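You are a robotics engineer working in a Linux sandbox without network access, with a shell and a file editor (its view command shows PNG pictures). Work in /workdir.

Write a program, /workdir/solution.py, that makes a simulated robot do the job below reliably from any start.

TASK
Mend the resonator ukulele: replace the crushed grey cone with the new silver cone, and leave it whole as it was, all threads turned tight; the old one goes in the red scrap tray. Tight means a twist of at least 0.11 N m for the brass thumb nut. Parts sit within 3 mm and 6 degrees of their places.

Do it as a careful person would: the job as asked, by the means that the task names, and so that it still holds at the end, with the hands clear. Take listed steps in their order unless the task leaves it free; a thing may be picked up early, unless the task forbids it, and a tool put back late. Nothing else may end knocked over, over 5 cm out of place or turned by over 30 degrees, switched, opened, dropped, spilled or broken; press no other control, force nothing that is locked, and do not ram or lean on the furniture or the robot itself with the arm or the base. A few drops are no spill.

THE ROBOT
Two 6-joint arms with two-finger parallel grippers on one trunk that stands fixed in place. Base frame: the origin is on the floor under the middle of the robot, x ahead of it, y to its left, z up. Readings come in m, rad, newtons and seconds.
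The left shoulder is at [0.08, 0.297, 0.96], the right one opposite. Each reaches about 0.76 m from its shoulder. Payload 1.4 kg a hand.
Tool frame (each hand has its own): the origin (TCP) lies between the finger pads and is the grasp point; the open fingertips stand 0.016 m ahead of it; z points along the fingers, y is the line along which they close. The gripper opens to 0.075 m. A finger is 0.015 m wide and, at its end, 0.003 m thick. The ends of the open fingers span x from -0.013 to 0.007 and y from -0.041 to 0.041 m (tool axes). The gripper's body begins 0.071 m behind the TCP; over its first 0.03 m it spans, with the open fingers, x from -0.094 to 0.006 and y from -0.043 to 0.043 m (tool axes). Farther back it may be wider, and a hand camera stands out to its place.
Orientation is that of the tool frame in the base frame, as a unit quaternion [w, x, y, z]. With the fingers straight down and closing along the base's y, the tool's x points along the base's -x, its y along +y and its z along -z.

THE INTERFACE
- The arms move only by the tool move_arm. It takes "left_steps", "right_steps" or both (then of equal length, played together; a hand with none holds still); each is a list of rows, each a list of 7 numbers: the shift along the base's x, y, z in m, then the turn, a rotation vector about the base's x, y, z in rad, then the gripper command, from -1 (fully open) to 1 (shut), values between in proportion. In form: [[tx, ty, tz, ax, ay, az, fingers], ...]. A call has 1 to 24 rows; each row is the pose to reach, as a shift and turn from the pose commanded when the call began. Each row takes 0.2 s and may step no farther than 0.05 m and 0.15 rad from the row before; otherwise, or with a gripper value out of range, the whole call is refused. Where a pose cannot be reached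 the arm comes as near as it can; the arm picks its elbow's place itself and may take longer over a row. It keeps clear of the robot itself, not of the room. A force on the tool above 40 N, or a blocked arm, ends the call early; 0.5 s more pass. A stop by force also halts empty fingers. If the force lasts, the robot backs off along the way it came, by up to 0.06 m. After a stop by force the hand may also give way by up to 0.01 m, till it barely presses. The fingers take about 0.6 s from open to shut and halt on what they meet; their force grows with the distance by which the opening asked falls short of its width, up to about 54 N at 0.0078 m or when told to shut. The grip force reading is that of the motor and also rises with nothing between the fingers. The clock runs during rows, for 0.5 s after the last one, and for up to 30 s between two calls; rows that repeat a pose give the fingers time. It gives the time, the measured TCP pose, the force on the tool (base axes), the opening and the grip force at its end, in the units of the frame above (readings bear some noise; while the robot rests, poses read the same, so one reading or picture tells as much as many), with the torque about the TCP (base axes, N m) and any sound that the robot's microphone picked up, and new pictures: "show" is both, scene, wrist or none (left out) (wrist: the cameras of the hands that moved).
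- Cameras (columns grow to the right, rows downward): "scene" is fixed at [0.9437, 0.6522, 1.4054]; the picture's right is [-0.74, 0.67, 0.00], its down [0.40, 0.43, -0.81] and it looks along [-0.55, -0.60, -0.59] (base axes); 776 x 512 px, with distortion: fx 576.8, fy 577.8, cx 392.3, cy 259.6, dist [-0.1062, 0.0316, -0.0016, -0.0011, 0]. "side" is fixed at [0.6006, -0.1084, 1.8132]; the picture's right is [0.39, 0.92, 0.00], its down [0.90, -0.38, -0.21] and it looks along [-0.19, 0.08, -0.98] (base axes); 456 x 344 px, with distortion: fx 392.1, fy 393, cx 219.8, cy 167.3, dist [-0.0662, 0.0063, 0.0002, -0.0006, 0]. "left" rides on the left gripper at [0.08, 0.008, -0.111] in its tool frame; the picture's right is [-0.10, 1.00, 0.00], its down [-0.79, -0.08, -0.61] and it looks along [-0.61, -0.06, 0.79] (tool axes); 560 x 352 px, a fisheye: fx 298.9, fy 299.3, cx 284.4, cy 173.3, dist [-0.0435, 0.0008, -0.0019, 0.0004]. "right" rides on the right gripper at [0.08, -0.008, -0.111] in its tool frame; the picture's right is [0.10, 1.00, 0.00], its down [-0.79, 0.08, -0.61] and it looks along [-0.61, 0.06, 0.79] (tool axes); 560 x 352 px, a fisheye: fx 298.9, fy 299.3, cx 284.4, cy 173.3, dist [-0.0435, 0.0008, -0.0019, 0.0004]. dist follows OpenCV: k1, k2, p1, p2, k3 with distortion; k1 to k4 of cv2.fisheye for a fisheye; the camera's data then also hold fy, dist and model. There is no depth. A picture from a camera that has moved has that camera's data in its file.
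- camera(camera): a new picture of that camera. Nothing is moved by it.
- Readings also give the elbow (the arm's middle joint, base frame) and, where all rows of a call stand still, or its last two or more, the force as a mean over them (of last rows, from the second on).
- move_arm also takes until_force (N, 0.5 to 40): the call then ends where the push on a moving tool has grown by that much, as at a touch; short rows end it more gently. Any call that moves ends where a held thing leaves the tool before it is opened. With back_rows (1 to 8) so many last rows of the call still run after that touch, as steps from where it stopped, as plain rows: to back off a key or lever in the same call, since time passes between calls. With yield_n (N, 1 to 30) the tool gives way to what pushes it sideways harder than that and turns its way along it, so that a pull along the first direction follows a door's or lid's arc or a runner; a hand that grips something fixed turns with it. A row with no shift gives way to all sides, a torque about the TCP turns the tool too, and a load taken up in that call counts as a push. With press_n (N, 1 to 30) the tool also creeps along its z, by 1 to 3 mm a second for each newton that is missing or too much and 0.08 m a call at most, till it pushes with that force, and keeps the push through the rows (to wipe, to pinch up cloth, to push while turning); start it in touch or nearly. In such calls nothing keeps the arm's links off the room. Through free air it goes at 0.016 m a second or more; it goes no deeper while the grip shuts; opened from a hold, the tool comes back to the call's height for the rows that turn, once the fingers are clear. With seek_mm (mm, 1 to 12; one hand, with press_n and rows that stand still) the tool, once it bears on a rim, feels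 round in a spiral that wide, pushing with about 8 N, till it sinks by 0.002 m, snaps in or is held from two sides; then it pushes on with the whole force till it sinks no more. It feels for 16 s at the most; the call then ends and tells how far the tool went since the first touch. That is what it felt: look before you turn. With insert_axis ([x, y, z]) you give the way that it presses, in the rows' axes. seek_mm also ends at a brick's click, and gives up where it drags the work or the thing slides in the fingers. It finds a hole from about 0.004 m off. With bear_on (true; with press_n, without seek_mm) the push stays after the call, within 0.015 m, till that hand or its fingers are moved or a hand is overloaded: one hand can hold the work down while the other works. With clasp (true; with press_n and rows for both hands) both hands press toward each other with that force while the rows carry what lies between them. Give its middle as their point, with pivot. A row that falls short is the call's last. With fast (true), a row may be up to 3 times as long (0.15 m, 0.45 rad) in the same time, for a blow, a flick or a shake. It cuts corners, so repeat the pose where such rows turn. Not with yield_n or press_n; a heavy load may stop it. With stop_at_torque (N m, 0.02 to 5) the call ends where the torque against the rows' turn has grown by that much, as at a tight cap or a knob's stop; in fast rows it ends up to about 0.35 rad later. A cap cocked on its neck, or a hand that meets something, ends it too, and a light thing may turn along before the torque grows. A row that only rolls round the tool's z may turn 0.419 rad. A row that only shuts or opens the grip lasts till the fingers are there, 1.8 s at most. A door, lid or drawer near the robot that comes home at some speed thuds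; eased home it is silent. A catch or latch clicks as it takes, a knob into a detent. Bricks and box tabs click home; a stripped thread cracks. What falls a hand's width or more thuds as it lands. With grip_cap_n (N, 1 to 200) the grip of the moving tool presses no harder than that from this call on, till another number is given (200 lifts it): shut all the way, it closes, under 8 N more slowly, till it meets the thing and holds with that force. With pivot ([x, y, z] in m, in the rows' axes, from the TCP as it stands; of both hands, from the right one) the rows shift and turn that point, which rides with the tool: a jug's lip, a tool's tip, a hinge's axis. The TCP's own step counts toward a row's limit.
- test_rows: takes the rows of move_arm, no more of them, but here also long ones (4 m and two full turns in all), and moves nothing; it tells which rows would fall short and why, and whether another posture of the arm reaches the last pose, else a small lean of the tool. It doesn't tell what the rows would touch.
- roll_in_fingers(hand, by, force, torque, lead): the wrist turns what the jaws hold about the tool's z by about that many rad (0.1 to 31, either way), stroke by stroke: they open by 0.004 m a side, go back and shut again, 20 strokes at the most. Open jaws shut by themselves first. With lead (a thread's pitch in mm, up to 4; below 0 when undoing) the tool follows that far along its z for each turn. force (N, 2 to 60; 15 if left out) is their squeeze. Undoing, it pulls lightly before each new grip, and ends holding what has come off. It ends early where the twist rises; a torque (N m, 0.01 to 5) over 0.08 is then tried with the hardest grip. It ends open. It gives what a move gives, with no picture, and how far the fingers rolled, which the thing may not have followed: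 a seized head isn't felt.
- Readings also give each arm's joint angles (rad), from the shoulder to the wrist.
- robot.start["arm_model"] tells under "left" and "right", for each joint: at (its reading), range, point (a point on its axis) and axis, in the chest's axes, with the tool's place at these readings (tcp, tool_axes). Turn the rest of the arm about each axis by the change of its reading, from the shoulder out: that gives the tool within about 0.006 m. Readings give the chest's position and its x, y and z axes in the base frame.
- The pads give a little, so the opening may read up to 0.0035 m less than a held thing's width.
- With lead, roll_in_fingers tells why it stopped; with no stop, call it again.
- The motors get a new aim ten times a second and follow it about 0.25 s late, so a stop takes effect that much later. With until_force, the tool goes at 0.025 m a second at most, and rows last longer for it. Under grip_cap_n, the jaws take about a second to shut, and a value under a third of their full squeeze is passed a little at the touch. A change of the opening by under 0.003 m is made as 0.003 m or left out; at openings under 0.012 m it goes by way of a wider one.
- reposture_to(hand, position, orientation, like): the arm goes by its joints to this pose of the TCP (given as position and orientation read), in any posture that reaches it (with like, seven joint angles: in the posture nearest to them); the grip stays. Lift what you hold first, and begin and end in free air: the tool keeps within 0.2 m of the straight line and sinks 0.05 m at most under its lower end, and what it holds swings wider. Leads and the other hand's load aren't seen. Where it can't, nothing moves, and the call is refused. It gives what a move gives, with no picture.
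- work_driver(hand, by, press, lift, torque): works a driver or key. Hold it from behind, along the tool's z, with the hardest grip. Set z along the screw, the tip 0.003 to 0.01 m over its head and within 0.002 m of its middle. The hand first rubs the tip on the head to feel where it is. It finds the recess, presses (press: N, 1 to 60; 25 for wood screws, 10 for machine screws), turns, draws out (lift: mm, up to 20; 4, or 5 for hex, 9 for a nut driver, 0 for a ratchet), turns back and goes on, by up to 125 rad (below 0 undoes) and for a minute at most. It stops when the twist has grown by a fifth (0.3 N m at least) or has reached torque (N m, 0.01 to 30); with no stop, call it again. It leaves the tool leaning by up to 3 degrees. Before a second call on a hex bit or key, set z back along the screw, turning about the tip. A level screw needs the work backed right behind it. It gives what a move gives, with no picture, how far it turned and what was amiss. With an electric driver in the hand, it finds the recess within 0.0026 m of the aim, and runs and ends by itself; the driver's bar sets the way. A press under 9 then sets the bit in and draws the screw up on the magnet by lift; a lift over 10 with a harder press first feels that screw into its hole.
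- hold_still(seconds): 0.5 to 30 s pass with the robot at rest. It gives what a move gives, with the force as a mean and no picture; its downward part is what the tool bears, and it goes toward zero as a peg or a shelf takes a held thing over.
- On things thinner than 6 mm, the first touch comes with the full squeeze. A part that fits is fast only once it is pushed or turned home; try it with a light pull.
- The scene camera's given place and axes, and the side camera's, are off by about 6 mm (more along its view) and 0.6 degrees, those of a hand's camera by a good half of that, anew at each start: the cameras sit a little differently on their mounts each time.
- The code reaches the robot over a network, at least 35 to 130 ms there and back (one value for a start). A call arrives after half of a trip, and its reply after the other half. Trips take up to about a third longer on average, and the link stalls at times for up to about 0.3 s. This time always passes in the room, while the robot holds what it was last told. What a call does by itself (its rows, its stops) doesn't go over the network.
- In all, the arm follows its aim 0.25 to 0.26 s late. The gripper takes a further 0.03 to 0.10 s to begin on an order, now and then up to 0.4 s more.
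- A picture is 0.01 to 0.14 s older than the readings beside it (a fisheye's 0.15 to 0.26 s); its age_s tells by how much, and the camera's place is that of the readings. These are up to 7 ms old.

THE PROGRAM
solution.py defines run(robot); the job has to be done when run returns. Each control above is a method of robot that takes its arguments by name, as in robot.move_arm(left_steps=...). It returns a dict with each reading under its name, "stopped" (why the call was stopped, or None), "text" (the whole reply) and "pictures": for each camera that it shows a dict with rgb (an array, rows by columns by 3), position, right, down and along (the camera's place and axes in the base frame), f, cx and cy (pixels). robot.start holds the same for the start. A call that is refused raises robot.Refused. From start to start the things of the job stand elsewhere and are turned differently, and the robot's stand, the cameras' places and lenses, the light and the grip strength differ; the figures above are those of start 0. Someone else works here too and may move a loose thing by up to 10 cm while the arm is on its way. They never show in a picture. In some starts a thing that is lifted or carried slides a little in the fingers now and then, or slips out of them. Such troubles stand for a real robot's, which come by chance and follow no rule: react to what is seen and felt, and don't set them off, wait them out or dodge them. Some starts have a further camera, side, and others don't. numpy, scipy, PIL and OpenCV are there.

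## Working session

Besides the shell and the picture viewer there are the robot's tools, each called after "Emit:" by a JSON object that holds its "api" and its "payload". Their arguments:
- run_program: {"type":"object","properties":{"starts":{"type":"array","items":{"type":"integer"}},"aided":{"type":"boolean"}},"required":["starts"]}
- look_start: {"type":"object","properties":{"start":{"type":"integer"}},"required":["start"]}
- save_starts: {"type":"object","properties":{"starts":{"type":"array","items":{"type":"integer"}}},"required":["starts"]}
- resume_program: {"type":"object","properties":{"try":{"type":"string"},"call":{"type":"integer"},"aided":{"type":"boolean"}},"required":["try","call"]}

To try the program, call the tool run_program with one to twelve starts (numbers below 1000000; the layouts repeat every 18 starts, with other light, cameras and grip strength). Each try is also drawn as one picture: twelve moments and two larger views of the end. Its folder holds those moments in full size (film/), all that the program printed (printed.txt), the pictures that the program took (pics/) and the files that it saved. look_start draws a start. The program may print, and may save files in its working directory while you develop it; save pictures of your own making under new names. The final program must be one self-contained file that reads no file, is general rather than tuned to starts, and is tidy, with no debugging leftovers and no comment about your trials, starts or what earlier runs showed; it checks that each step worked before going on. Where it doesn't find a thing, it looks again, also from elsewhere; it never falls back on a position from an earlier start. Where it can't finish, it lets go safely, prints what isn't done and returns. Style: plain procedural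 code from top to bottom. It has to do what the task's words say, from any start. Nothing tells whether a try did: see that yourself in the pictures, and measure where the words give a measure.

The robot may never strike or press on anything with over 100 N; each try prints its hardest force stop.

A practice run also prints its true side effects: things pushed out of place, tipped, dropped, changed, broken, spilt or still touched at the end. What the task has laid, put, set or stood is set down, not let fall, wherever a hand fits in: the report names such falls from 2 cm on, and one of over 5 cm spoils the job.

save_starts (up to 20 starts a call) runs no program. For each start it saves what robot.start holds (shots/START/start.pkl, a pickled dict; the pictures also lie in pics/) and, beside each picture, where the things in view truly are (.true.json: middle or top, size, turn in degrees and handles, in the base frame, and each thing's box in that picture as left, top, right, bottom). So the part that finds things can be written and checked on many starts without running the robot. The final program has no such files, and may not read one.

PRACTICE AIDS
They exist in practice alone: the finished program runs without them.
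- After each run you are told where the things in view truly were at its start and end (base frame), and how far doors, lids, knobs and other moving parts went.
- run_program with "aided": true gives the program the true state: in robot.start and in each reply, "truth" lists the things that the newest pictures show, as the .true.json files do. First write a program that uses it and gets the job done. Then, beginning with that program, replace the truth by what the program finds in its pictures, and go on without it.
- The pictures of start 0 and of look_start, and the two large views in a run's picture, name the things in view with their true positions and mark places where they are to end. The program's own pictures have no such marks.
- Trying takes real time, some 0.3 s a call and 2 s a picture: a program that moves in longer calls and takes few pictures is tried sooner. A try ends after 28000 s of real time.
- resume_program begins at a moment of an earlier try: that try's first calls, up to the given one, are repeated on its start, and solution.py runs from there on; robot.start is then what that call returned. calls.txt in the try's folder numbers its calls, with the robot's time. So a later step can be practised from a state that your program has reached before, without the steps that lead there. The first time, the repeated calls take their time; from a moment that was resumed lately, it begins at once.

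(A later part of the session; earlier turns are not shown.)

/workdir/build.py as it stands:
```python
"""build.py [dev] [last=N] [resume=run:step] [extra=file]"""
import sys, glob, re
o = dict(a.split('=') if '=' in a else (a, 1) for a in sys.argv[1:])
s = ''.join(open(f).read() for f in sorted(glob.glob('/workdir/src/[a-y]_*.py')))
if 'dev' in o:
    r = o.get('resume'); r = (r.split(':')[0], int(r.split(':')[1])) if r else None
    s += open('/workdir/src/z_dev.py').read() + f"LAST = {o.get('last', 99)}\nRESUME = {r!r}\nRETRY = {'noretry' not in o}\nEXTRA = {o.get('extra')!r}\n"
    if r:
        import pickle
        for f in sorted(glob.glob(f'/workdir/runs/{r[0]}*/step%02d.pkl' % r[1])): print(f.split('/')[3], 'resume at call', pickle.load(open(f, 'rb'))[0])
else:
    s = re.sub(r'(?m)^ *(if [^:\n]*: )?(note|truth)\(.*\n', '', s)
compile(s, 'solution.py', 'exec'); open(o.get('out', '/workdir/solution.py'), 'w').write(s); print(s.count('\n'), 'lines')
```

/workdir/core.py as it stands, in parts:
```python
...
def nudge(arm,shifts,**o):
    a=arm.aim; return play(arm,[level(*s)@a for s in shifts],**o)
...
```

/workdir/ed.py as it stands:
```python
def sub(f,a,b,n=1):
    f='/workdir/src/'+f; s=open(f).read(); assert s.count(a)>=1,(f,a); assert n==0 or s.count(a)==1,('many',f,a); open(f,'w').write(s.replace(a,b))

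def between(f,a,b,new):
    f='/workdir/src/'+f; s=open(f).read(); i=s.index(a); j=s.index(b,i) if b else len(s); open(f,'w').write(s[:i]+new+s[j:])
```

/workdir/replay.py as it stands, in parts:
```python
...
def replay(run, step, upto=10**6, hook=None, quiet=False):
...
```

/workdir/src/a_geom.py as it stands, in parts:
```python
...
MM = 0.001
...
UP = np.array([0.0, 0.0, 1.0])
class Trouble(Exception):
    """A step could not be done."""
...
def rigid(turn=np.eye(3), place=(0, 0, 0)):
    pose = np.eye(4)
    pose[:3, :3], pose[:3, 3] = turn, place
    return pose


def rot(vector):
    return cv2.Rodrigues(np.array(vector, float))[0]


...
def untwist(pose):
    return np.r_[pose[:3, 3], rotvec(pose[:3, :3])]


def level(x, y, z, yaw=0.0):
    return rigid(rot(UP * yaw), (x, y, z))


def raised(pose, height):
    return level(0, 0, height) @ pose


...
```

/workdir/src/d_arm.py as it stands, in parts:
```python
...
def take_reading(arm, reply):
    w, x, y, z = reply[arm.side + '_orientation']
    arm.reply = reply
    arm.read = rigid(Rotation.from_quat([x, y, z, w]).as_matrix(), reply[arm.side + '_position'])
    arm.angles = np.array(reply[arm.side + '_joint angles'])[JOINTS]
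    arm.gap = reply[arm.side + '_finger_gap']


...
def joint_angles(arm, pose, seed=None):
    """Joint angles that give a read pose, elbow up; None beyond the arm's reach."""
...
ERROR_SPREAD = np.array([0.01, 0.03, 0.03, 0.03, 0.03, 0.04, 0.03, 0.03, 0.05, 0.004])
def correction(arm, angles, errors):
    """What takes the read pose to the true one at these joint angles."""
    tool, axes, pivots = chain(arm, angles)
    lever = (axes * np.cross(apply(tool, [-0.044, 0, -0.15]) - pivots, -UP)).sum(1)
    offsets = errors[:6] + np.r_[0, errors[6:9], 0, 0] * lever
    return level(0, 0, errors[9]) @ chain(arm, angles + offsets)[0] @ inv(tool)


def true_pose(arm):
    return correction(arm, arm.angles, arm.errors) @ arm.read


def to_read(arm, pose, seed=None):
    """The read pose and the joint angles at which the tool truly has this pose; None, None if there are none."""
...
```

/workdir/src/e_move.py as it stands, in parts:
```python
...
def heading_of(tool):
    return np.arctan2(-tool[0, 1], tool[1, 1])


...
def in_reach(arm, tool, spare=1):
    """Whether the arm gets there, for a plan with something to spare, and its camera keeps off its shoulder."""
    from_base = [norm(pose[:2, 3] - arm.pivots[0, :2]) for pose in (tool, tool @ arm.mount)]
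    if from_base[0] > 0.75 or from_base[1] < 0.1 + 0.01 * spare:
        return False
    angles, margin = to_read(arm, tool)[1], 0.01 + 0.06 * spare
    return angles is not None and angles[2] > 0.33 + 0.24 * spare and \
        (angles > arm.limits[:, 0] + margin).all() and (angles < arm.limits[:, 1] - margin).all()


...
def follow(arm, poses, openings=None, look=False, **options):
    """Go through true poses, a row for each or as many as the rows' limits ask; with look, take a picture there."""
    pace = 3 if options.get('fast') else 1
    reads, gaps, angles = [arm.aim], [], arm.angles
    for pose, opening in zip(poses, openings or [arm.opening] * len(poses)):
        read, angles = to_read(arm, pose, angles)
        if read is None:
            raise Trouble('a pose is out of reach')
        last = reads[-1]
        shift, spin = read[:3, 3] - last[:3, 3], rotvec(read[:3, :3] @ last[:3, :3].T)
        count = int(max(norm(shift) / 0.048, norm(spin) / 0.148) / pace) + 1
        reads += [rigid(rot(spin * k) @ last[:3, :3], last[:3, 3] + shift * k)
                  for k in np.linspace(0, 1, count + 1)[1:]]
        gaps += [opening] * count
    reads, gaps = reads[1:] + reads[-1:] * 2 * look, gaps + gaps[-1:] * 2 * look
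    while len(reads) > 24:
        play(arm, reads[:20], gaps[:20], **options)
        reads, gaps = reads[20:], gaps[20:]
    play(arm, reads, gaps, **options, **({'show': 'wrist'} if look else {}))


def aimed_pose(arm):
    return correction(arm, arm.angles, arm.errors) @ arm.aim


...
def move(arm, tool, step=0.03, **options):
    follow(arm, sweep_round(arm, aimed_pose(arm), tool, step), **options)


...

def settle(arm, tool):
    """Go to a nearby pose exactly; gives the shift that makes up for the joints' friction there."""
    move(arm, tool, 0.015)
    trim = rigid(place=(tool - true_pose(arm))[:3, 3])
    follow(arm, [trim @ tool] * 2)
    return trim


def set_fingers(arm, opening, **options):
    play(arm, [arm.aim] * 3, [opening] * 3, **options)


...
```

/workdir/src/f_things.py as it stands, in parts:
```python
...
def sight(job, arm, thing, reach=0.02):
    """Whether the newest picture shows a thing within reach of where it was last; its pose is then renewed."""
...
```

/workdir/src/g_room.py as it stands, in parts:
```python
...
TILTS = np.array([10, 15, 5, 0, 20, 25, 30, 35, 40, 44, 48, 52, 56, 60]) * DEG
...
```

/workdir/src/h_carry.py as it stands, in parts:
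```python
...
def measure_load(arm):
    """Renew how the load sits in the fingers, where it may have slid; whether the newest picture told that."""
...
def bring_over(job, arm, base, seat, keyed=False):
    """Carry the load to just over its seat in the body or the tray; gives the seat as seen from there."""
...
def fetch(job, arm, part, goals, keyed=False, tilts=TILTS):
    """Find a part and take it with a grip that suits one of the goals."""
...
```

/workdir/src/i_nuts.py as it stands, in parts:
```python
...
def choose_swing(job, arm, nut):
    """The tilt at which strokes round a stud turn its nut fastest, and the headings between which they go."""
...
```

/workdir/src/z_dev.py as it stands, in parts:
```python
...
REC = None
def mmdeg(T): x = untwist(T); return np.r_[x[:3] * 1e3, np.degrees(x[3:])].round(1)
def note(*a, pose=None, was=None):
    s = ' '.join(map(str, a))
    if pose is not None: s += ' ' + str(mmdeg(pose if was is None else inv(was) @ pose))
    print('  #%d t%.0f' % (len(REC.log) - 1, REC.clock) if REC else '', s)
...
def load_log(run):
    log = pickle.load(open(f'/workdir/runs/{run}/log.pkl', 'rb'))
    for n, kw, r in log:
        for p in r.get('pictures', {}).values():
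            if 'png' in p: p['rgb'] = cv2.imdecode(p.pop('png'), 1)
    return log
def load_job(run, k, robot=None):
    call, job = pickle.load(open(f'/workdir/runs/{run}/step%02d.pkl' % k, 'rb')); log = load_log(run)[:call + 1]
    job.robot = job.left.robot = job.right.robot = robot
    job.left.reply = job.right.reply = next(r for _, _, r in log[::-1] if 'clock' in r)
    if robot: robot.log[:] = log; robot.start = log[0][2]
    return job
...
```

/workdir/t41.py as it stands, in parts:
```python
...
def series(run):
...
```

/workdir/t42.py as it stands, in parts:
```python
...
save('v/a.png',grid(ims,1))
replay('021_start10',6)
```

```bash
cd /workdir; W=330 ./nt 022_start13 | grep -v "TRUE\|held\|grip"
```

```text
resumed from /workdir/runs/021_start13 0.0011109573277205676
END call 240 t 0 real 0
  #240 t0 swing 20 -72 72
  #241 t584 sight thumb nut 1.0 44 [ 0.   1.  -0.2 -0.  -0.   0. ]
  #242 t586 sight thumb nut 1.0 44 [-0.8 -0.9 -0.5  0.   0.   0. ]
  #245 t590 shut thumb nut 0.015 41.1 [-0.4 -0.3  0.2  0.   0.1 -0.7]
  #248 t595 sight body 0.96 238 [ 0.7  4.   0.7  0.1 -0.2  0.3]
  #250 t597 sight body 0.85 270 [-0.3  0.   0.3  0.  -0.1 -0. ]
  #254 t601 servo [ 0.8 -1.  -2.3] [ 0.1  0.4 -0.3] [-0.1 -0.   0.7] [-0.2  0.4  0.3]
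  #254 t601 OFFSET 0 0 ([0.548, 0.078, 0.815], 1)
  #255 t619 REPLY None ['the left tool went since the first touch: [-0.0032, 0.0009, -0.0032]']
  #255 t619 after seek ([0.546, 0.078, 0.81], 0) [-1.5  2.1 -1.9] [-2.0, -0.3, 7.0] 0.015
  #260 t624 wiggle [0.4 0.3 0. ] [-0.5 -0.3  0.4] [0.4 1.1 0.1] [-0.3 -1.2  0. ] ([0.546, 0.078, 0.81], 0)
  #262 t626 sight body 0.96 257 [-8.1 -2.2 -0.6  0.1 -0.2  4.9]
  #264 t629 sight body 0.86 283 [-1.5  1.3 -0.4  0.1  0.   0.3]
  #268 t632 servo [ 7.7 -6.8  2.6] [ 7.3 -4.6  2.1] [-0.3 -0.5  1.6] [-4.7  0.6  1.1]
  #268 t632 OFFSET 2 0 ([0.548, 0.094, 0.814], 3)
  #269 t650 after seek ([0.556, 0.088, 0.805], 5) [15.  -5.6 -3.9] [-0.3, 0.3, 1.0] 0.015
  #274 t655 wiggle [3.5 0.1 1.8] [ 0.3 -0.6 -1. ] [0.5 4.7 1.4] [-0.1 -4.1  0.7] ([0.556, 0.085, 0.805], 4)
  #276 t657 sight body 0.96 252 [ 0.3  0.5  0.7  0.1 -0.2 -0.1]
  #278 t659 sight body 0.82 264 [-0.3 -0.4 -1.3  0.1  0.  -0.1]
  #282 t663 servo [ 0.1 -0.9 -0.2] [-0.7  0.5  0.1] [ 0.3 -0.   0.8] [-0.7 -0.2 -0.5]
  #282 t663 OFFSET 0 2.5 ([0.542, 0.095, 0.815], 0)
  #283 t681 REPLY None ['the left tool went since the first touch: [-0.0024, -0.003, -0.0035]']
  #283 t681 after seek ([0.54, 0.092, 0.81], 0) [-3.  -3.8  0.2] [5.4, 2.4, 4.4] 0.0146
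  #288 t686 wiggle [ 0.3  0.6 -0.5] [-0.6  0.   0.1] [ 0.1  1.3 -0.1] [-0.2 -0.4 -0.5] ([0.54, 0.092, 0.81], 0)
  #290 t688 sight body 0.95 275 [-2.4 -1.1  0.7 -0.1 -0.1  1.6]
  #292 t690 sight body 0.83 275 [-0.3 -2.1 -0.5  0.1  0.  -0. ]
  #296 t694 servo [11.5  2.5  5.2] [ 2.4  0.6 -0.4] [0.6 0.8 0.6] [0.3 0.4 0.4]
  #296 t694 OFFSET -3 0 ([0.533, 0.094, 0.814], 4)
  #297 t711 REPLY None ['the left tool went since the first touch: [-0.001, -0.0028, -0.0008]']
  #297 t711 after seek ([0.532, 0.091, 0.813], 6) [-4.9 -2.6  2.7] [2.0, -2.7, 6.2] 0.0139
  #302 t716 wiggle [ 0.1  0.7 -0.4] [-2.8  0.7 -0.2] [-3.7  3.8 -0.8] [-4.9 -0.1 -0.4] ([0.528, 0.095, 0.812], 5)
  #304 t718 sight body 0.93 293 [ 0.1  1.   0.1  0.1  0.  -0.1]
  #306 t720 sight body 0.84 286 [ 0.3 -0.8  0.2  0.1  0.   0.1]
```

```bash
cd /workdir; cat > t43.py <<'E'
from dv import *
import sys
np.set_printoptions(precision=1,suppress=True,linewidth=200)
run,a,b=sys.argv[1],int(sys.argv[2]),int(sys.argv[3]); names=sys.argv[4:]
log=pickle.load(open(f'/workdir/runs/{run}/log.pkl','rb'))
for c in range(a,min(b+1,len(log))):
    n,kw,r=log[c]; p=np.array(r['left_position'])*1e3; d=p-np.array(log[c-1][2]['left_position'])*1e3
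    w=np.array(kw.get('left_steps',[[0]*7]))
    print(c,len(w),'cmd',w[-1,:3]*1e3,'went',d,'F',r['left_ft_force'],'elb %.2f'%r['left_joint angles'][3],'gap',r['left_finger_gap'],*[f"{t['centre']} {t['yaw']:.0f} {t['tilt']}" for t in r.get('truth',[]) if any(x in t['name'] for x in names)][:3])
E
python3 t43.py 022_start13 250 268 body nut | cut -c1-200
```

```text
250 4 cmd [  0.2  -0.1 -50.1] went [  0.8   3.2 -47.9] F [1.3, -0.8, 0.2] elb 0.97 gap 0.015 [0.483, 0.053, 0.774] -54 0 [0.411, 0.153, 0.805] 4 0 [0.546, 0.079, 0.822] 25 0
251 1 cmd [ 0.2  0.1 -4.4] went [-0.1 -0.7 -4.1] F [-1.9, 0.8, 0.4] elb 0.97 gap 0.015 [0.483, 0.053, 0.774] -54 0 [0.411, 0.153, 0.805] 4 0 [0.546, 0.079, 0.818] 25 1
252 2 cmd [ 0.6 -0.8 -1.9] went [ 0.7 -1.4 -2.1] F [-2.0, 0.0, -0.8] elb 0.96 gap 0.015 [0.483, 0.053, 0.774] -54 0 [0.411, 0.153, 0.805] 4 0 [0.548, 0.078, 0.816] 25 1
253 2 cmd [ 0.   0.2 -0.2] went [ 0.2  0.4 -1. ] F [-2.0, 1.6, -0.3] elb 0.96 gap 0.015 [0.483, 0.053, 0.774] -54 0 [0.411, 0.153, 0.805] 4 0 [0.548, 0.078, 0.815] 25 1
254 2 cmd [-0.1 -0.   0.4] went [ 0.1 -0.4  0.4] F [-2.1, 0.7, 0.2] elb 0.96 gap 0.015 [0.483, 0.053, 0.774] -54 0 [0.411, 0.153, 0.805] 4 0 [0.548, 0.078, 0.815] 25 1
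255 2 cmd [0. 0. 0.] went [-1.9  3.2 -6.8] F [-2.0, -0.3, 7.0] elb 1.11 gap 0.015 [0.483, 0.054, 0.774] -54 0 [0.411, 0.153, 0.805] 4 0 [0.546, 0.078, 0.81] 24 0
256 2 cmd [4. 0. 0.] went [0.4 0.3 0. ] F [-3.3, -0.9, 5.4] elb 1.09 gap 0.015 [0.483, 0.054, 0.774] -54 0 [0.411, 0.153, 0.805] 4 0 [0.546, 0.078, 0.81] 24 0
257 2 cmd [-8.  0.  0.] went [-0.9 -0.6  0.4] F [1.8, -3.0, 6.9] elb 1.14 gap 0.015 [0.483, 0.054, 0.774] -54 0 [0.411, 0.153, 0.805] 4 0 [0.546, 0.078, 0.81] 24 0
258 2 cmd [4. 4. 0.] went [ 0.9  1.4 -0.3] F [-3.4, -2.3, 4.6] elb 1.13 gap 0.015 [0.483, 0.054, 0.774] -54 0 [0.411, 0.153, 0.805] 4 0 [0.546, 0.078, 0.81] 24 0
259 2 cmd [ 0. -8.  0.] went [-0.7 -2.3 -0.1] F [-2.0, 0.4, 4.9] elb 1.11 gap 0.015 [0.483, 0.054, 0.774] -54 0 [0.411, 0.153, 0.805] 4 0 [0.546, 0.078, 0.81] 24 0
260 2 cmd [0. 4. 0.] went [ 0.6  1.4 -0.1] F [-0.1, -3.2, 9.1] elb 1.11 gap 0.015 [0.483, 0.054, 0.774] -54 0 [0.411, 0.153, 0.805] 4 0 [0.546, 0.078, 0.81] 24 0
261 1 cmd [-0.   0.  20.1] went [-5.3 10.1  9.5] F [-2.3, 1.0, -0.7] elb 1.08 gap 0.015 [0.48, 0.062, 0.774] -49 0 [0.4, 0.155, 0.805] 9 0 [0.541, 0.092, 0.817] 27 1
262 5 cmd [ 1.5 -2.8 41.5] went [ 1.8 -3.8 46.7] F [-2.8, 1.8, -0.3] elb 0.80 gap 0.015 [0.48, 0.062, 0.774] -49 0 [0.4, 0.155, 0.805] 9 0 [0.543, 0.089, 0.865] 26 3
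263 1 cmd [-6.6 12.5  0.2] went [-9.7 11.7 -4. ] F [-1.7, 0.3, 0.0] elb 0.94 gap 0.015 [0.48, 0.062, 0.774] -49 0 [0.4, 0.155, 0.805] 9 0 [0.532, 0.098, 0.86] 31 3
264 4 cmd [  0.2  -0.1 -50.3] went [  1.9  -0.8 -45.6] F [-0.6, 0.0, 0.3] elb 1.07 gap 0.015 [0.48, 0.062, 0.774] -49 0 [0.4, 0.155, 0.805] 9 0 [0.534, 0.098, 0.816] 31 3
265 1 cmd [ 2.3  2.2 -5.2] went [ 0.7  1.2 -3.2] F [-4.2, 1.1, 4.2] elb 1.07 gap 0.015 [0.48, 0.062, 0.774] -49 0 [0.4, 0.155, 0.805] 9 0 [0.535, 0.098, 0.813] 31 3
266 2 cmd [ 6.  -5.4  2. ] went [ 0.4 -2.1  0.3] F [-4.2, 1.8, 2.7] elb 1.00 gap 0.015 [0.48, 0.062, 0.774] -49 0 [0.4, 0.155, 0.805] 9 0 [0.535, 0.098, 0.813] 31 4
267 2 cmd [ 4.3 -2.8  1.2] went [ 7.4 -4.1  0.5] F [-3.2, 1.0, -0.1] elb 0.93 gap 0.015 [0.48, 0.062, 0.774] -49 0 [0.4, 0.155, 0.805] 9 0 [0.544, 0.095, 0.813] 31 3
268 2 cmd [-0.2 -0.3  1. ] went [ 4.4 -1.1  0.6] F [-2.4, 1.2, 0.0] elb 0.92 gap 0.015 [0.48, 0.062, 0.774] -49 0 [0.4, 0.155, 0.805] 9 0 [0.548, 0.094, 0.814] 31 3
```

```bash
cd /workdir; cat > t44.py <<'E'
from replay import *
import dv
old=dv.follow
def f(arm,poses,*a,**k):
    if len(dv.REC.log)>135:
        ang=arm.angles
        for p in poses:
            r,q=to_read(arm,p,ang); q0=to_read(arm,p)[1]; print(mmdeg(p)[:3],None if q is None else q[2].round(2),None if q0 is None else q0[2].round(2)); ang=ang if q is None else q
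        print('--')
    old(arm,poses,*a,**k)
dv.follow=f
job,log=replay('021_start10',6)
print(mmdeg(job.tray.pose), job.left.errors/ERROR_SPREAD)
E
python3 t44.py 2>&1 | cut -c1-200 | tail -42 | grep -v "^  File\|~~\|^    "
```

```text
dv.Trouble: a pose is out of reach
  #127 t0 grip left crushed cone swing 0 tilt 30 [ 329.4 -204.3  744.     0.     0.     3. ]
  #127 t0 grip right crushed cone swing 0 tilt 20 [ 329.1 -214.2  744.     0.     0.     3. ]
  #129 t376 sight tray 0.95 75 [ 4.2  3.4  7.  -0.4 -0.7 -1.7]
  #129 t376 grip left crushed cone swing 0 tilt 25 [ 333.2 -200.5  750.8   -0.4   -0.7    1.3]
  #130 t380 sight body 1.0 125 [ 0.5  0.1 -1.1 -0.2 -0.2  0.1]
  #130 t380 grip left crushed cone swing 0 tilt 25 [ 333.2 -200.5  750.8   -0.4   -0.7    1.3]
  #131 t381 sight body 1.0 85 [-0.2  0.1  0.4 -0.1 -0.3  0.1]
  #134 t385 shut crushed cone 0.0222 22.5 [-0.1 -0.8  0.7  0.2  0.3 -0.1]
  #135 t388 sight body 1.0 46 [ 1.3  0.   0.4 -0.2 -0.1 -0.5]
  #135 t388 lifted [ -0.8  -0.7  52.5   0.2  -0.2 135.3]
  #135 t388 held crushed cone 0.88 71 [ 0.1  0.5  0.8 -0.7  0.2 -0. ]
[346.  142.9 884.5] 2.16 2.16
[356.1 116.8 884.5] 2.07 2.08
[364.2  89.2 884.5] 1.98 1.98
[370.2  60.4 884.5] 1.88 1.88
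[374.   30.4 884.5] 1.77 1.77
[375.4  -0.6 884.5] 1.66 1.66
[374.5 -32.4 884.5] 1.54 1.54
[371.1 -64.9 884.5] 1.4 1.4
[365.1 -97.9 884.5] 1.25 1.25
[ 356.5 -131.1  884.5] 1.07 1.07
[ 345.2 -164.6  884.5] 0.85 0.85
[ 331.3 -197.9  884.5] 0.47 0.47
--
  #136 t391 held crushed cone 0.88 71 [-0.   0.1  0.   0.1 -0.1 -0. ]
  #136 t391 sight tray 0.19 3 [ 2.2 -0.  -0.2 -0.   0.  -0. ]
[ 365.4 -177.8  884.6] 0.47 0.47
[ 398.  -155.3  884.6] 0.47 0.47
[ 428.9 -130.6  884.6] 0.47 0.47
--
  #137 t393 sight tray 0.95 42 [ 1.9 -0.8 -0.1 -0.1  0.1 -0.5]
[ 406.6 -149.5  884.6] 0.44 0.43
[ 383.3 -167.1  884.6] 0.4 0.39
[ 359.  -183.6  884.6] None 0.34
[ 333.9 -198.8  884.6] None None
--
[ 342.  -209.2  746.9   -0.1    0.1    0.8] [-0.     0.007  0.461  0.481  0.503 -0.798 -0.374  0.244  0.367  0.24 ]
```

```bash
cd /workdir; for s in 1 4 13; do ./nt 021_start$s 6 6 | grep -v "body\|mount\|calibrate\|lifted" | cut -c1-130; done
```

```text
STEP 6 lay the crushed cone in the tray call 127 t 365.2 real 889
  #127 t365 grip left crushed cone swing 0 tilt 52 [ 599.1 -108.7  744.     0.     0.   -42. ]
  #127 t365 grip right crushed cone swing 0 tilt 52 [ 595.4 -114.3  744.     0.     0.   -42. ]
  #129 t372 sight tray 0.88 84 [ 8.7  0.6  1.8 -0.2 -0.7  1.3]
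  #129 t372 grip left crushed cone swing 0 tilt 52 [ 606.1 -114.   745.7   -0.5   -0.6  -40.7]
  #130 t375 grip left crushed cone swing 0 tilt 52 [ 606.1 -114.   745.7   -0.5   -0.6  -40.7]
  #134 t381 shut crushed cone 0.0226 26.8 [-0.8 -0.3  0.6 -0.1  0.  -0.2]
  #135 t384 held crushed cone 0.36 40 [ 0.4  0.1  1.7 -0.6 -0.3  0. ]
  #136 t387 held crushed cone 0.43 48 [ 0.4 -0.6  0.3 -0.6 -0.1  0. ]
  #136 t387 sight tray 1.0 18 [-0.   0.7  3.9  0.  -0.2 -0.3]
  #138 t389 held crushed cone 0.55 62 [ 0.4 -0.5  0.3 -0.6  0.  -0. ]
  #138 t389 sight tray 0.93 25 [ 0.  -2.2 -0.5 -0.1 -0.5 -0.1]
  #142 t396 sight tray 0.95 87 [ 0.8  1.  -0.  -0.2 -0.6  0.3]
  #142 t396 sight crushed cone 0.78 94 [ 1.3  0.2  0.6 -0.7  0.3 -0. ]
STEP 6 lay the crushed cone in the tray call 143 t 412.4 real 929
  #143 t412 grip left crushed cone swing 0 tilt 40 [ 423.7 -217.2  744.     0.     0.     9. ]
  #143 t412 grip right crushed cone swing 0 tilt 30 [ 424.2 -225.7  744.     0.     0.     9. ]
  #153 t438 sight tray 0.97 72 [-12.4  -3.   -2.1  -0.3   0.1   1.1]
  #153 t438 grip right crushed cone swing 0 tilt 35 [ 412.4 -230.5  741.9   -0.3    0.1   10.1]
  #154 t442 grip right crushed cone swing 0 tilt 35 [ 412.4 -230.5  741.9   -0.3    0.1   10.1]
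  #158 t448 shut crushed cone 0.0227 33.9 [ 0.1  0.5  1.1 -0.2 -0.1  0.2]
  #159 t451 held crushed cone 0.49 46 [ 0.1 -0.8  0.8 -0.2 -0.2  0. ]
  #160 t455 held crushed cone 0.8 75 [ 0.   0.3 -0.1 -0.3  0.1 -0. ]
  #160 t455 sight tray 0.81 13 [-0.  -0.8  0.9 -0.   0.  -0.6]
  #161 t457 sight tray 0.94 29 [-0.4 -1.1 -0.7 -0.1  0.1 -0.6]
  #163 t459 held crushed cone 0.72 68 [0.1 0.1 0.2 0.2 0.1 0. ]
  #163 t459 sight tray 0.93 26 [0.  1.4 0.9 0.  0.2 0. ]
  #167 t467 sight tray 0.94 74 [ 0.7  0.3 -0.7 -0.2  0.2  0.5]
  #167 t467 sight crushed cone 0.94 104 [-1.6 -0.9  0.1  0.1  0.5 -0. ]
STEP 6 lay the crushed cone in the tray call 138 t 378.1 real 941
  #138 t378 grip right crushed cone swing 0 tilt 56 [ 753.8 -216.8  744.     0.     0.   -36. ]
  #148 t404 sight tray 0.98 97 [-8.  -0.3 -1.9  0.2 -0.1  1.1]
  #148 t404 grip right crushed cone swing 0 tilt 56 [ 747.2 -212.5  742.1    0.2   -0.1  -34.9]
  #149 t408 grip right crushed cone swing 0 tilt 56 [ 747.2 -212.5  742.1    0.2   -0.1  -34.9]
  #153 t414 shut crushed cone 0.0224 38.4 [ 0.4 -0.5  0.7 -0.  -0.   0.1]
  #154 t417 held crushed cone 0.33 37 [ 0.2 -0.4  0.8 -0.1 -0.3 -0. ]
  #155 t421 held crushed cone 0.46 52 [-0.1 -1.1  0.6 -0.5 -0.2  0. ]
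  #155 t421 sight tray 0.96 24 [ 0.7  1.1  1.4  0.1 -0.1  0. ]
  #157 t424 held crushed cone 0.59 65 [ 0.4  0.6  0.5 -0.2 -0.3  0. ]
  #157 t424 sight tray 0.92 23 [-3.  -2.4  1.8  0.1  0.  -0. ]
  #161 t430 sight tray 0.97 92 [ 3.  -0.3 -1.8  0.3 -0.  -0.1]
  #161 t430 sight crushed cone 0.92 108 [-1.9 -1.1 -0.1 -0.4  0.1 -0. ]
```

```bash
cd /workdir; python3 - <<'E'
from ed import *
between('e_move.py','def settle(','def set_fingers','''def nudge(arm, tool, look=False):
    """Go to a nearby pose, making up for how far the joints' friction holds the hand off its aim."""
    follow(arm, [tool @ inv(true_pose(arm)) @ aimed_pose(arm)] * (2 - look), look=look)


def settle(arm, tool):
    move(arm, tool, 0.015)
    nudge(arm, tool)


''')
sub('e_move.py','''        read, angles = to_read(arm, pose, angles)
        if read is None:
            raise Trouble('a pose is out of reach')
        last = reads[-1]
''','''        solved = to_read(arm, pose, angles)[1]
        angles = angles if solved is None else solved
        read, last = inv(correction(arm, angles, arm.errors)) @ pose, reads[-1]
''')
sub('e_move.py',"angles[2] > 0.33 + 0.24 * spare","angles[2] > 0.33 + 0.36 * spare")
E
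cat > x1.py <<'E'
arm, nut = job.left, job.nuts[1]
swing = choose_swing(job, arm, nut)
fetch(job, arm, nut, lambda: [job.body.pose @ nut.seat], tilts=[swing.tilt, *TILTS])
set_fingers(arm, 7 * MM)
def tn():
    t = [t for t in arm.reply['truth'] if 'nut' in t['name']][1]; b = [t for t in arm.reply['truth'] if 'body' in t['name']][0]; return t['centre'], t['tilt'], b['centre'][:2], b['yaw']
g = globals(); import io, contextlib
def off_seat(seat):
    with contextlib.redirect_stdout(io.StringIO()):
        measure_load(arm); sight(job, arm, job.body)
    return untwist(inv(job.body.pose @ seat) @ true_pose(arm) @ arm.held)[:3] * 1e3
seat = bring_over(job, arm, job.body, nut.seat); seat = inv(job.body.pose) @ seat
for k, (dx, dy) in enumerate([(0, 0), (1, 0), (-1, 0), (0, 1), (0, -1), (1.7, 0), (-1.7, 0), (0, 1.7), (0, -1.7), (0, 0), (0, 2.5), (0, -2.5), (0, 0)]):
    out = []
    for j, rise in enumerate((8, 5.5, 5, 5, 5)):
        nudge(arm, job.body.pose @ seat @ level(dx * MM, dy * MM, rise * MM) @ inv(arm.held), look=True)
        out.append(off_seat(seat))
        if j and norm(out[-1][:2] - (dx, dy)) < 0.6: break
    nudge(arm, job.body.pose @ seat @ level(dx * MM, dy * MM, -2 * MM) @ inv(arm.held), look=True)
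    note('OFFSET', dx, dy, *out, 'PRESSED', off_seat(seat), arm.reply['left_ft_force'][2], *tn())
    a = aimed_pose(arm); follow(arm, [raised(a, z * MM) for z in (3, 6, 9, 12, 15, 18)], look=True); off_seat(seat)
E
python3 build.py dev noretry last=10 resume=021_start13:11 extra=x1.py
```

```text
021_start13 resume at call 240
1508 lines
```

Emit:
{"api": "resume_program", "payload": {"try": "021_start13", "call": 240, "aided": true}}

```text
start 13: the program ran to its end; ended at 737 s after 92 calls; force stops 0; side effects: ru nut1 is still touched; picture: runs/023_start13/film.png
truly, at the start (base frame, m): teal resonator ukulele body middle [0.484, 0.053, 0.774], turned -54.0 degrees; new silver cone middle [0.324, 0.266, 0.758], turned -46.0 degrees; round wooden bridge middle [0.462, 0.083, 0.813], turned -54.0 degrees; silver cover plate middle [0.462, 0.083, 0.813], turned -54.0 degrees; brass thumb nut middle [0.413, 0.152, 0.805], turned -54.0 degrees; brass thumb nut middle [0.547, 0.077, 0.805], turned -54.0 degrees; brass thumb nut middle [0.441, 0.001, 0.805], turned -54.0 degrees; crushed grey cone middle [0.462, 0.083, 0.792], turned -54.0 degrees; scrap top [0.757, -0.21, 0.744], turned -35.0 degrees; polishing cloth middle [0.399, 0.441, 0.76], its own corners [[0.434, 0.419, 0.741], [0.437, 0.508, 0.741], [0.456, 0.414, 0.765], [0.289, 0.379, 0.741]], 22% lying open
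truly, at the end (base frame, m): teal resonator ukulele body middle [0.483, 0.055, 0.774], turned -53.0 degrees; new silver cone middle [0.461, 0.084, 0.792], turned -66.0 degrees; round wooden bridge middle [0.461, 0.084, 0.813], turned -53.0 degrees; silver cover plate middle [0.46, 0.085, 0.813], turned -54.0 degrees; brass thumb nut middle [0.409, 0.153, 0.805], turned 5.0 degrees; brass thumb nut middle [0.546, 0.079, 0.821], turned 28.0 degrees; brass thumb nut middle [0.344, 0.163, 0.744], turned 149.0 degrees; crushed grey cone middle [0.75, -0.21, 0.762], turned -91.0 degrees; scrap top [0.757, -0.21, 0.744], turned -35.0 degrees; brass baseplate middle [0.815, -0.037, 0.747], turned -45.0 degrees; wound coil middle [0.868, 0.03, 0.746], turned -45.0 degrees; red scrap tray middle [0.757, -0.21, 0.754], turned -35.0 degrees; wound coil middle [0.909, 0.071, 0.746], turned -45.0 degrees; polishing cloth middle [0.399, 0.441, 0.76], its own corners [[0.434, 0.419, 0.741], [0.437, 0.508, 0.741], [0.456, 0.414, 0.765], [0.289, 0.379, 0.741]], 22% lying open; cream pickup cover middle [0.967, 0.122, 0.752], turned -45.0 degrees
END call 240 t 0 real 0
```

```bash
cd /workdir; W=330 ./nt 023_start13 | grep "OFFSET\|REPLY"
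```

```text
  #256 t607 OFFSET 0 0 [1.7 0.8 7.2] [ 0.4 -0.9  5.2] [ 0.3 -0.9  5.3] [-1.7 -0.3  4.7] [-1.7  1.1  3.1] PRESSED [-1.6  0.7  3.1] 2.1 [0.344, 0.163, 0.744] 0 [0.483, 0.053] -54.0
  #263 t618 OFFSET 1 0 [0.1 3.9 6.2] [ 0.8 -2.6  9.8] [ 1.5 -0.7  5.8] [1.6 0.7 3.4] [ 2.  -0.5  5.1] PRESSED [2.  0.  3.5] 7.5 [0.344, 0.163, 0.744] 0 [0.483, 0.053] -54.0
  #270 t630 OFFSET -1 0 [0.4 1.5 8.2] [-0.3 -0.3  7.8] [-0.5 -0.9  7.1] [-1.   1.6  3.3] [-1.1 -0.4  5.6] PRESSED [-1.  -0.   3.7] 6.7 [0.344, 0.163, 0.744] 0 [0.483, 0.053] -54.0
  #277 t642 OFFSET 0 1 [-1.8  4.6  5.4] [-1.5 -0.4  7.9] [-0.3 -0.4  5.6] [-0.1  1.7  0.7] [-0.3  0.5  5.1] PRESSED [0.2 1.9 0.8] 3.2 [0.344, 0.163, 0.744] 0 [0.483, 0.054] -54.0
  #284 t653 OFFSET 0 -1 [ 0.9  0.1 10.5] [ 1.5 -3.6  7.9] [ 1.5 -0.9  4. ] [ 0.6 -0.8  4. ] [-0.7 -1.7  7. ] PRESSED [-1.2 -2.   4. ] 9.0 [0.344, 0.163, 0.744] 0 [0.483, 0.054] -54.0
  #291 t665 OFFSET 1.7 0 [-1.8  2.8  5.5] [-0.3  0.1  4.9] [ 1.8 -1.3  6.3] [3.2 0.6 4.2] [ 3.1 -2.7  8.9] PRESSED [ 2.9 -1.2  3.8] 7.5 [0.344, 0.163, 0.744] 0 [0.483, 0.054] -54.0
  #295 t672 OFFSET -1.7 0 [0.4 2.  8.7] [-1.2 -0.2  6.6] PRESSED [-2.3 -0.8  3.9] 4.5 [0.344, 0.163, 0.744] 0 [0.483, 0.054] -54.0
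  #302 t684 OFFSET 0 1.7 [-3.7  2.8  9.7] [0.4 2.6 6.2] [0.7 1.2 6.1] [0.7 2.3 3.5] [ 0.7 -0.   6. ] PRESSED [-0.1  2.   0.8] 5.1 [0.344, 0.163, 0.744] 0 [0.483, 0.054] -54.0
  #308 t694 OFFSET 0 -1.7 [-0.2 -3.3 13. ] [ 0.7 -0.2  4.1] [ 0.5 -2.5  6.2] [-0.1 -1.7  4.2] PRESSED [-0.2 -1.8  4.2] 6.5 [0.344, 0.163, 0.744] 0 [0.483, 0.054] -54.0
  #312 t702 OFFSET 0 0 [-0.8  1.3  8.3] [-0.3 -0.   5.2] PRESSED [-0.4 -1.9  4.3] 3.8 [0.344, 0.163, 0.744] 0 [0.483, 0.054] -54.0
  #318 t712 OFFSET 0 2.5 [-0.2  5.   8.7] [-0.1  1.8  9.4] [0.4 0.  6.8] [-0.1  2.3  1. ] PRESSED [-0.   2.4  1.1] 0.8 [0.344, 0.163, 0.744] 0 [0.483, 0.054] -54.0
  #324 t723 OFFSET 0 -2.5 [-0.5 -4.5 12.9] [-0.4 -0.8  4.2] [-0.2 -1.8  4.6] [-0.1 -2.7  5. ] PRESSED [-0.  -2.8  4.3] 4.7 [0.344, 0.163, 0.744] 0 [0.483, 0.055] -53.0
  #331 t735 OFFSET 0 0 [0.7 0.6 8.4] [ 0.8 -0.   8.7] [ 0.7 -0.9  6.7] [ 0.2 -2.4  5.4] [-0.7 -0.4  4.1] PRESSED [-0.7 -0.5  4. ] 9.8 [0.344, 0.163, 0.744] 0 [0.483, 0.055] -53.0
```

```bash
cd /workdir; cat > t45.py <<'E'
from replay import *
from t41 import series
import dv,io,contextlib
np.set_printoptions(precision=1,suppress=True,linewidth=200,sign=' ',floatmode='fixed')
run='023_start13'; log=load_log(run); job=load_job('021_start13',11); arm=job.left
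S={o['c']:o for o in series('023_start13')} if 0 else None
pr=None
for c in range(250,300):
    n,kw,r=log[c]; q0=joint_angles(arm,arm.read,arm.angles); rd=arm.read; take_reading(arm,r)
    if not r.get('pictures'): continue
    with contextlib.redirect_stdout(io.StringIO()): sight(job,arm,job.body)
    w=np.array(kw['left_steps'])[-1]; R=rot(UP*heading_of(arm.read)); q=joint_angles(arm,arm.read,arm.angles)
    qc=joint_angles(arm,rigid(rot(w[3:6])@rd[:3,:3],rd[:3,3]+w[:3]),q0)
    st=(job.body.pose@job.nuts[1].seat)[:3,3]
    if pr is None: pr=st
    if c>251: print(c,'cmd',w[:3]@R*1e3,'read',(arm.read-rd)[:3,3]@R*1e3,'true-read',(pr-st)@R*1e3,'dqc',(qc-q0)[:4]*1e3,'dq',(q-q0)[:4]*1e3,'F',np.array(r['left_ft_force'])@R)
E
python3 t45.py | head -42
```

```text
252 cmd [ 1.0 -1.7 -1.8] read [ 2.2 -2.2 -2.0] true-read [-0.6  2.6 -0.4] dqc [ 3.7  8.8 -9.5  2.7] dq [  5.4  12.9 -16.2   3.4] F [-2.0 -0.1 -0.7]
253 cmd [-0.8 -0.5 -0.2] read [ 0.0 -0.1  0.0] true-read [-0.6  2.6 -0.4] dqc [ 1.3 -4.4  9.2 -4.6] dq [ 0.2  0.2 -0.4  0.2] F [-2.2  0.3  0.1]
254 cmd [-0.8 -0.5 -0.2] read [-0.3 -1.8 -0.8] true-read [-0.4  2.3 -0.3] dqc [ 1.2 -3.9  8.3 -4.1] dq [ 4.0  1.7 -0.5  1.3] F [ 0.3  0.3 -0.2]
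255 cmd [-0.5  1.5  0.3] read [-1.5  1.3 -1.2] true-read [-0.1  0.9 -0.8] dqc [-2.9 -2.9  4.2 -1.8] dq [ -2.7  -9.6  23.3 -15.6] F [ 1.9  0.4  1.5]
256 cmd [ 1.0  1.7 -5.2] read [ 0.5  1.5 -1.2] true-read [-0.2 -0.5  0.4] dqc [-3.2 15.2 -8.5 -3.3] dq [ -3.4  12.1 -19.1  12.8] F [-1.7 -1.4  2.1]
257 cmd [-0.2 -0.0 18.0] read [  0.6   0.9  12.5] true-read [-0.2 -0.4 -0.8] dqc [  0.0 -13.4 -46.7  60.2] dq [ -1.7  -4.5 -41.6  46.4] F [-0.7 -1.1 -1.0]
258 cmd [-0.1  1.6 -6.5] read [-3.8  0.7 -7.9] true-read [-0.0 -0.5 -1.4] dqc [ -2.4  -9.4  45.4 -46.4] dq [ -1.3 -12.8  55.1 -40.1] F [ 2.3 -0.8 -0.4]
259 cmd [ 3.6  1.3 -0.6] read [ 6.2  1.1  2.7] true-read [-0.1 -0.6 -0.4] dqc [-1.0  7.2 -9.3 -8.4] dq [ -0.8   6.3 -18.9  -8.0] F [ 0.1 -1.6  0.9]
260 cmd [-2.5  0.1 -4.9] read [-1.9  0.7 -4.0] true-read [ 0.0 -0.6 -0.5] dqc [ 0.1  3.1 11.7 -4.6] dq [-1.3  3.5  7.8 -2.9] F [ 0.2 -0.4  0.4]
261 cmd [-0.7 -0.7 -0.7] read [-1.0 -0.8 -2.1] true-read [-0.3  0.2 -0.7] dqc [  1.6 -10.6  23.7 -18.4] dq [  1.7  -9.5  27.0 -21.6] F [ 2.8  0.5  2.0]
262 cmd [ 0.8 -0.6  1.5] read [ 1.2 -1.1  1.5] true-read [-0.3  1.7 -0.6] dqc [  1.5   4.7 -15.3  12.3] dq [ 2.5 -0.6 -4.0  0.5] F [ 0.8 -0.6 -0.4]
263 cmd [-0.4 -1.0 -7.1] read [-0.6 -0.6 -2.7] true-read [-0.1  2.2  0.4] dqc [  1.6   3.6  22.0 -25.7] dq [  1.8  -3.0  16.9 -15.4] F [ 1.2  0.7  7.5]
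264 cmd [-0.2 -0.1 18.0] read [-0.4  0.5 11.5] true-read [-0.4  0.8 -1.3] dqc [ -0.0 -14.7 -44.6  59.5] dq [ -0.7  -2.9 -42.0  51.4] F [-0.5 -0.1 -0.2]
265 cmd [ 1.0 -2.1 -5.3] read [-0.2 -2.7 -5.2] true-read [-0.8  2.4 -1.1] dqc [  3.5   0.5  21.5 -28.3] dq [  5.3  -1.2  23.5 -24.4] F [ 2.8  0.4 -0.5]
266 cmd [ 1.5 -1.1 -2.7] read [ 1.4 -0.4 -1.0] true-read [-0.4  2.4 -0.6] dqc [  1.8   3.9   4.7 -13.4] dq [ -0.1  -0.5   6.2 -12.6] F [-0.6  0.5 -0.5]
267 cmd [-0.2 -0.7 -2.8] read [ 0.1  0.0 -1.2] true-read [ 0.3  2.4 -0.1] dqc [ 0.9  2.3  6.7 -7.8] dq [-0.1  1.5  2.0 -3.5] F [-0.2 -0.3  0.4]
268 cmd [-0.9 -0.6 -2.2] read [-1.5 -1.0 -3.1] true-read [-0.4  2.6 -0.9] dqc [  0.8  -2.9  14.1 -11.1] dq [ 1.5 -0.9 13.4 -8.5] F [ 1.2  0.2  0.0]
269 cmd [ 1.6  0.2  1.6] read [ 1.8  0.3  2.0] true-read [-0.2  2.3 -0.6] dqc [ -0.2   7.9 -21.5  14.3] dq [ -0.1   3.1 -13.0   6.1] F [ 0.6  0.2  0.3]
270 cmd [-0.3  0.2 -7.7] read [-0.6  0.9 -3.4] true-read [-0.0  1.4  0.8] dqc [ -0.4  10.5  10.5 -16.9] dq [ -1.9  -0.1  13.8 -13.8] F [-0.9 -0.0  6.7]
271 cmd [-0.1  0.0 17.9] read [ 3.1 -1.6 13.5] true-read [-0.4  2.4 -0.4] dqc [ -0.1 -15.1 -43.7  58.5] dq [  3.0   2.7 -58.6  53.8] F [-2.2  0.4 -0.2]
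272 cmd [-3.7  1.5 -8.0] read [-6.9  1.5 -9.9] true-read [-0.5  0.5 -1.2] dqc [ -3.5  -5.5  40.8 -28.6] dq [ -3.4  -8.1  51.5 -26.6] F [ 2.2 -0.7 -1.1]
273 cmd [ 3.2  2.2  0.2] read [ 4.5  1.4  1.8] true-read [-0.3 -0.3 -0.4] dqc [ -3.5   2.5  -3.0 -11.9] dq [ -1.9   2.2  -8.1 -10.7] F [-1.7 -0.0 -0.6]
274 cmd [-1.4  1.4 -2.9] read [-0.1  1.5 -2.5] true-read [-0.2 -0.5 -0.2] dqc [-2.7  0.9  9.2 -5.5] dq [-2.3  5.0  0.3 -2.7] F [-1.3  0.1 -0.6]
275 cmd [-1.5  0.1 -0.6] read [-1.9 -0.1 -3.8] true-read [-0.1 -0.4 -1.4] dqc [-0.3 -6.4 14.0 -6.9] dq [ -0.2  -4.3  23.0 -16.8] F [ 2.3 -0.3 -0.7]
276 cmd [ 0.6  0.1  4.3] read [ 0.3  0.5  4.2] true-read [ 0.8 -1.0 -1.2] dqc [ 0.4 -3.8 -9.8 10.9] dq [ -0.6   3.5 -24.4  25.4] F [ 0.5  0.3  0.3]
277 cmd [-0.6  0.2 -7.0] read [-1.4  0.6 -4.8] true-read [ 0.9 -1.3 -0.7] dqc [ -0.2  -7.9  44.6 -45.9] dq [ -1.7 -10.9  40.9 -36.5] F [ 2.0 -1.0  3.2]
278 cmd [-0.1  0.0 18.1] read [ 1.5 -0.1 16.2] true-read [ 0.8 -0.6 -1.2] dqc [  0.1 -15.4 -44.0  59.5] dq [ -0.1 -11.0 -43.8  50.6] F [ 0.3 -0.3 -0.5]
279 cmd [ 1.2 -0.6 -8.4] read [-0.1 -0.3 -6.4] true-read [ 0.9 -0.1 -0.7] dqc [  2.6  10.5  14.5 -27.1] dq [  1.3  -0.0  26.5 -30.2] F [ 0.6  1.2  0.3]
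280 cmd [ 1.2 -0.8 -5.0] read [ 3.4 -0.7 -3.4] true-read [ 1.0  1.4 -0.0] dqc [ 2.6 15.0 -8.5 -2.6] dq [  3.0  22.0 -27.5   6.4] F [ 0.9 -0.6  0.4]
281 cmd [-2.4 -1.8 -2.8] read [-2.5 -0.9 -3.2] true-read [ 0.8  1.9 -0.7] dqc [  2.7  -8.2  26.0 -15.8] dq [  2.4 -15.2  42.1 -30.7] F [ 2.4  1.1  2.9]
282 cmd [ 0.3 -1.5  1.1] read [ 0.0 -0.4  0.0] true-read [ 0.9  1.7 -0.7] dqc [ 1.2  2.5 -9.4  9.0] dq [-0.5  1.4 -3.0  2.8] F [-0.7  0.6 -0.4]
283 cmd [ 0.5 -0.7  1.0] read [ 1.1 -1.4  2.5] true-read [ 1.0  1.8 -0.3] dqc [  0.9   7.9 -20.0  17.4] dq [  2.8   2.9 -15.6  12.6] F [-2.4  0.6  0.5]
284 cmd [-0.6  0.5 -9.1] read [ 0.2  0.5 -4.6] true-read [ 1.1  0.9  1.3] dqc [-1.2 18.9 -1.1 -7.0] dq [ -1.3  15.4 -12.0   4.8] F [-1.9  0.3  9.0]
285 cmd [-0.1 -0.3 18.0] read [-0.9 -0.6 11.9] true-read [ 0.6  1.2 -0.8] dqc [  0.2 -15.2 -43.7  58.5] dq [  0.8   3.6 -57.3  67.9] F [-1.7 -0.5 -0.7]
286 cmd [-0.4  2.9 -5.8] read [-2.9  1.7 -8.2] true-read [ 0.4 -1.1 -1.0] dqc [ -4.5 -14.6  53.1 -51.9] dq [ -4.0 -17.0  65.8 -55.0] F [-1.6  0.4 -0.6]
287 cmd [ 2.4  3.7  0.1] read [ 2.0  2.3 -0.5] true-read [ 0.9 -1.7 -1.1] dqc [ -5.1  -0.6   3.0 -14.1] dq [ -3.6  -3.3  10.7 -19.5] F [-0.4  0.3 -1.5]
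288 cmd [-0.1  2.0  0.2] read [ 1.2  1.9  1.5] true-read [ 0.7 -1.4 -1.1] dqc [-2.5 -0.3 -0.0  0.1] dq [-3.3  0.7 -6.5  2.0] F [ 0.1 -0.2 -0.4]
289 cmd [-1.2 -0.2 -1.3] read [-1.7  0.1 -2.1] true-read [ 0.7 -0.5 -1.1] dqc [ 1.4 -2.7  9.9 -5.3] dq [ 2.1 -3.1 13.7 -7.2] F [ 2.5  0.3  0.2]
290 cmd [ 0.7 -1.3  0.8] read [ 2.7 -0.2  4.1] true-read [ 1.0 -0.1 -0.5] dqc [ 1.2  2.2 -7.3  4.9] dq [  0.6  -2.2 -10.3   2.0] F [-1.5  0.0 -0.8]
291 cmd [ -2.4  -1.6 -10.9] read [-1.8 -0.9 -6.0] true-read [ 1.3  0.5  0.6] dqc [  1.6   6.9  29.3 -28.3] dq [  0.9  -4.8  33.1 -28.9] F [ 1.7 -0.1  7.5]
292 cmd [-0.1 -0.2 18.0] read [-1.9  0.4  9.9] true-read [ 0.6 -0.1 -1.2] dqc [  0.1 -16.6 -41.4  57.7] dq [ -1.2  -3.7 -35.6  52.0] F [-0.1  0.3 -0.4]
293 cmd [ 1.9 -4.5 -3.9] read [-0.2 -4.2 -3.0] true-read [ 0.6  1.5 -1.4] dqc [  8.3  -6.8  31.8 -40.8] dq [  7.3  -8.1  28.5 -27.2] F [ 2.2  0.3 -0.7]
```

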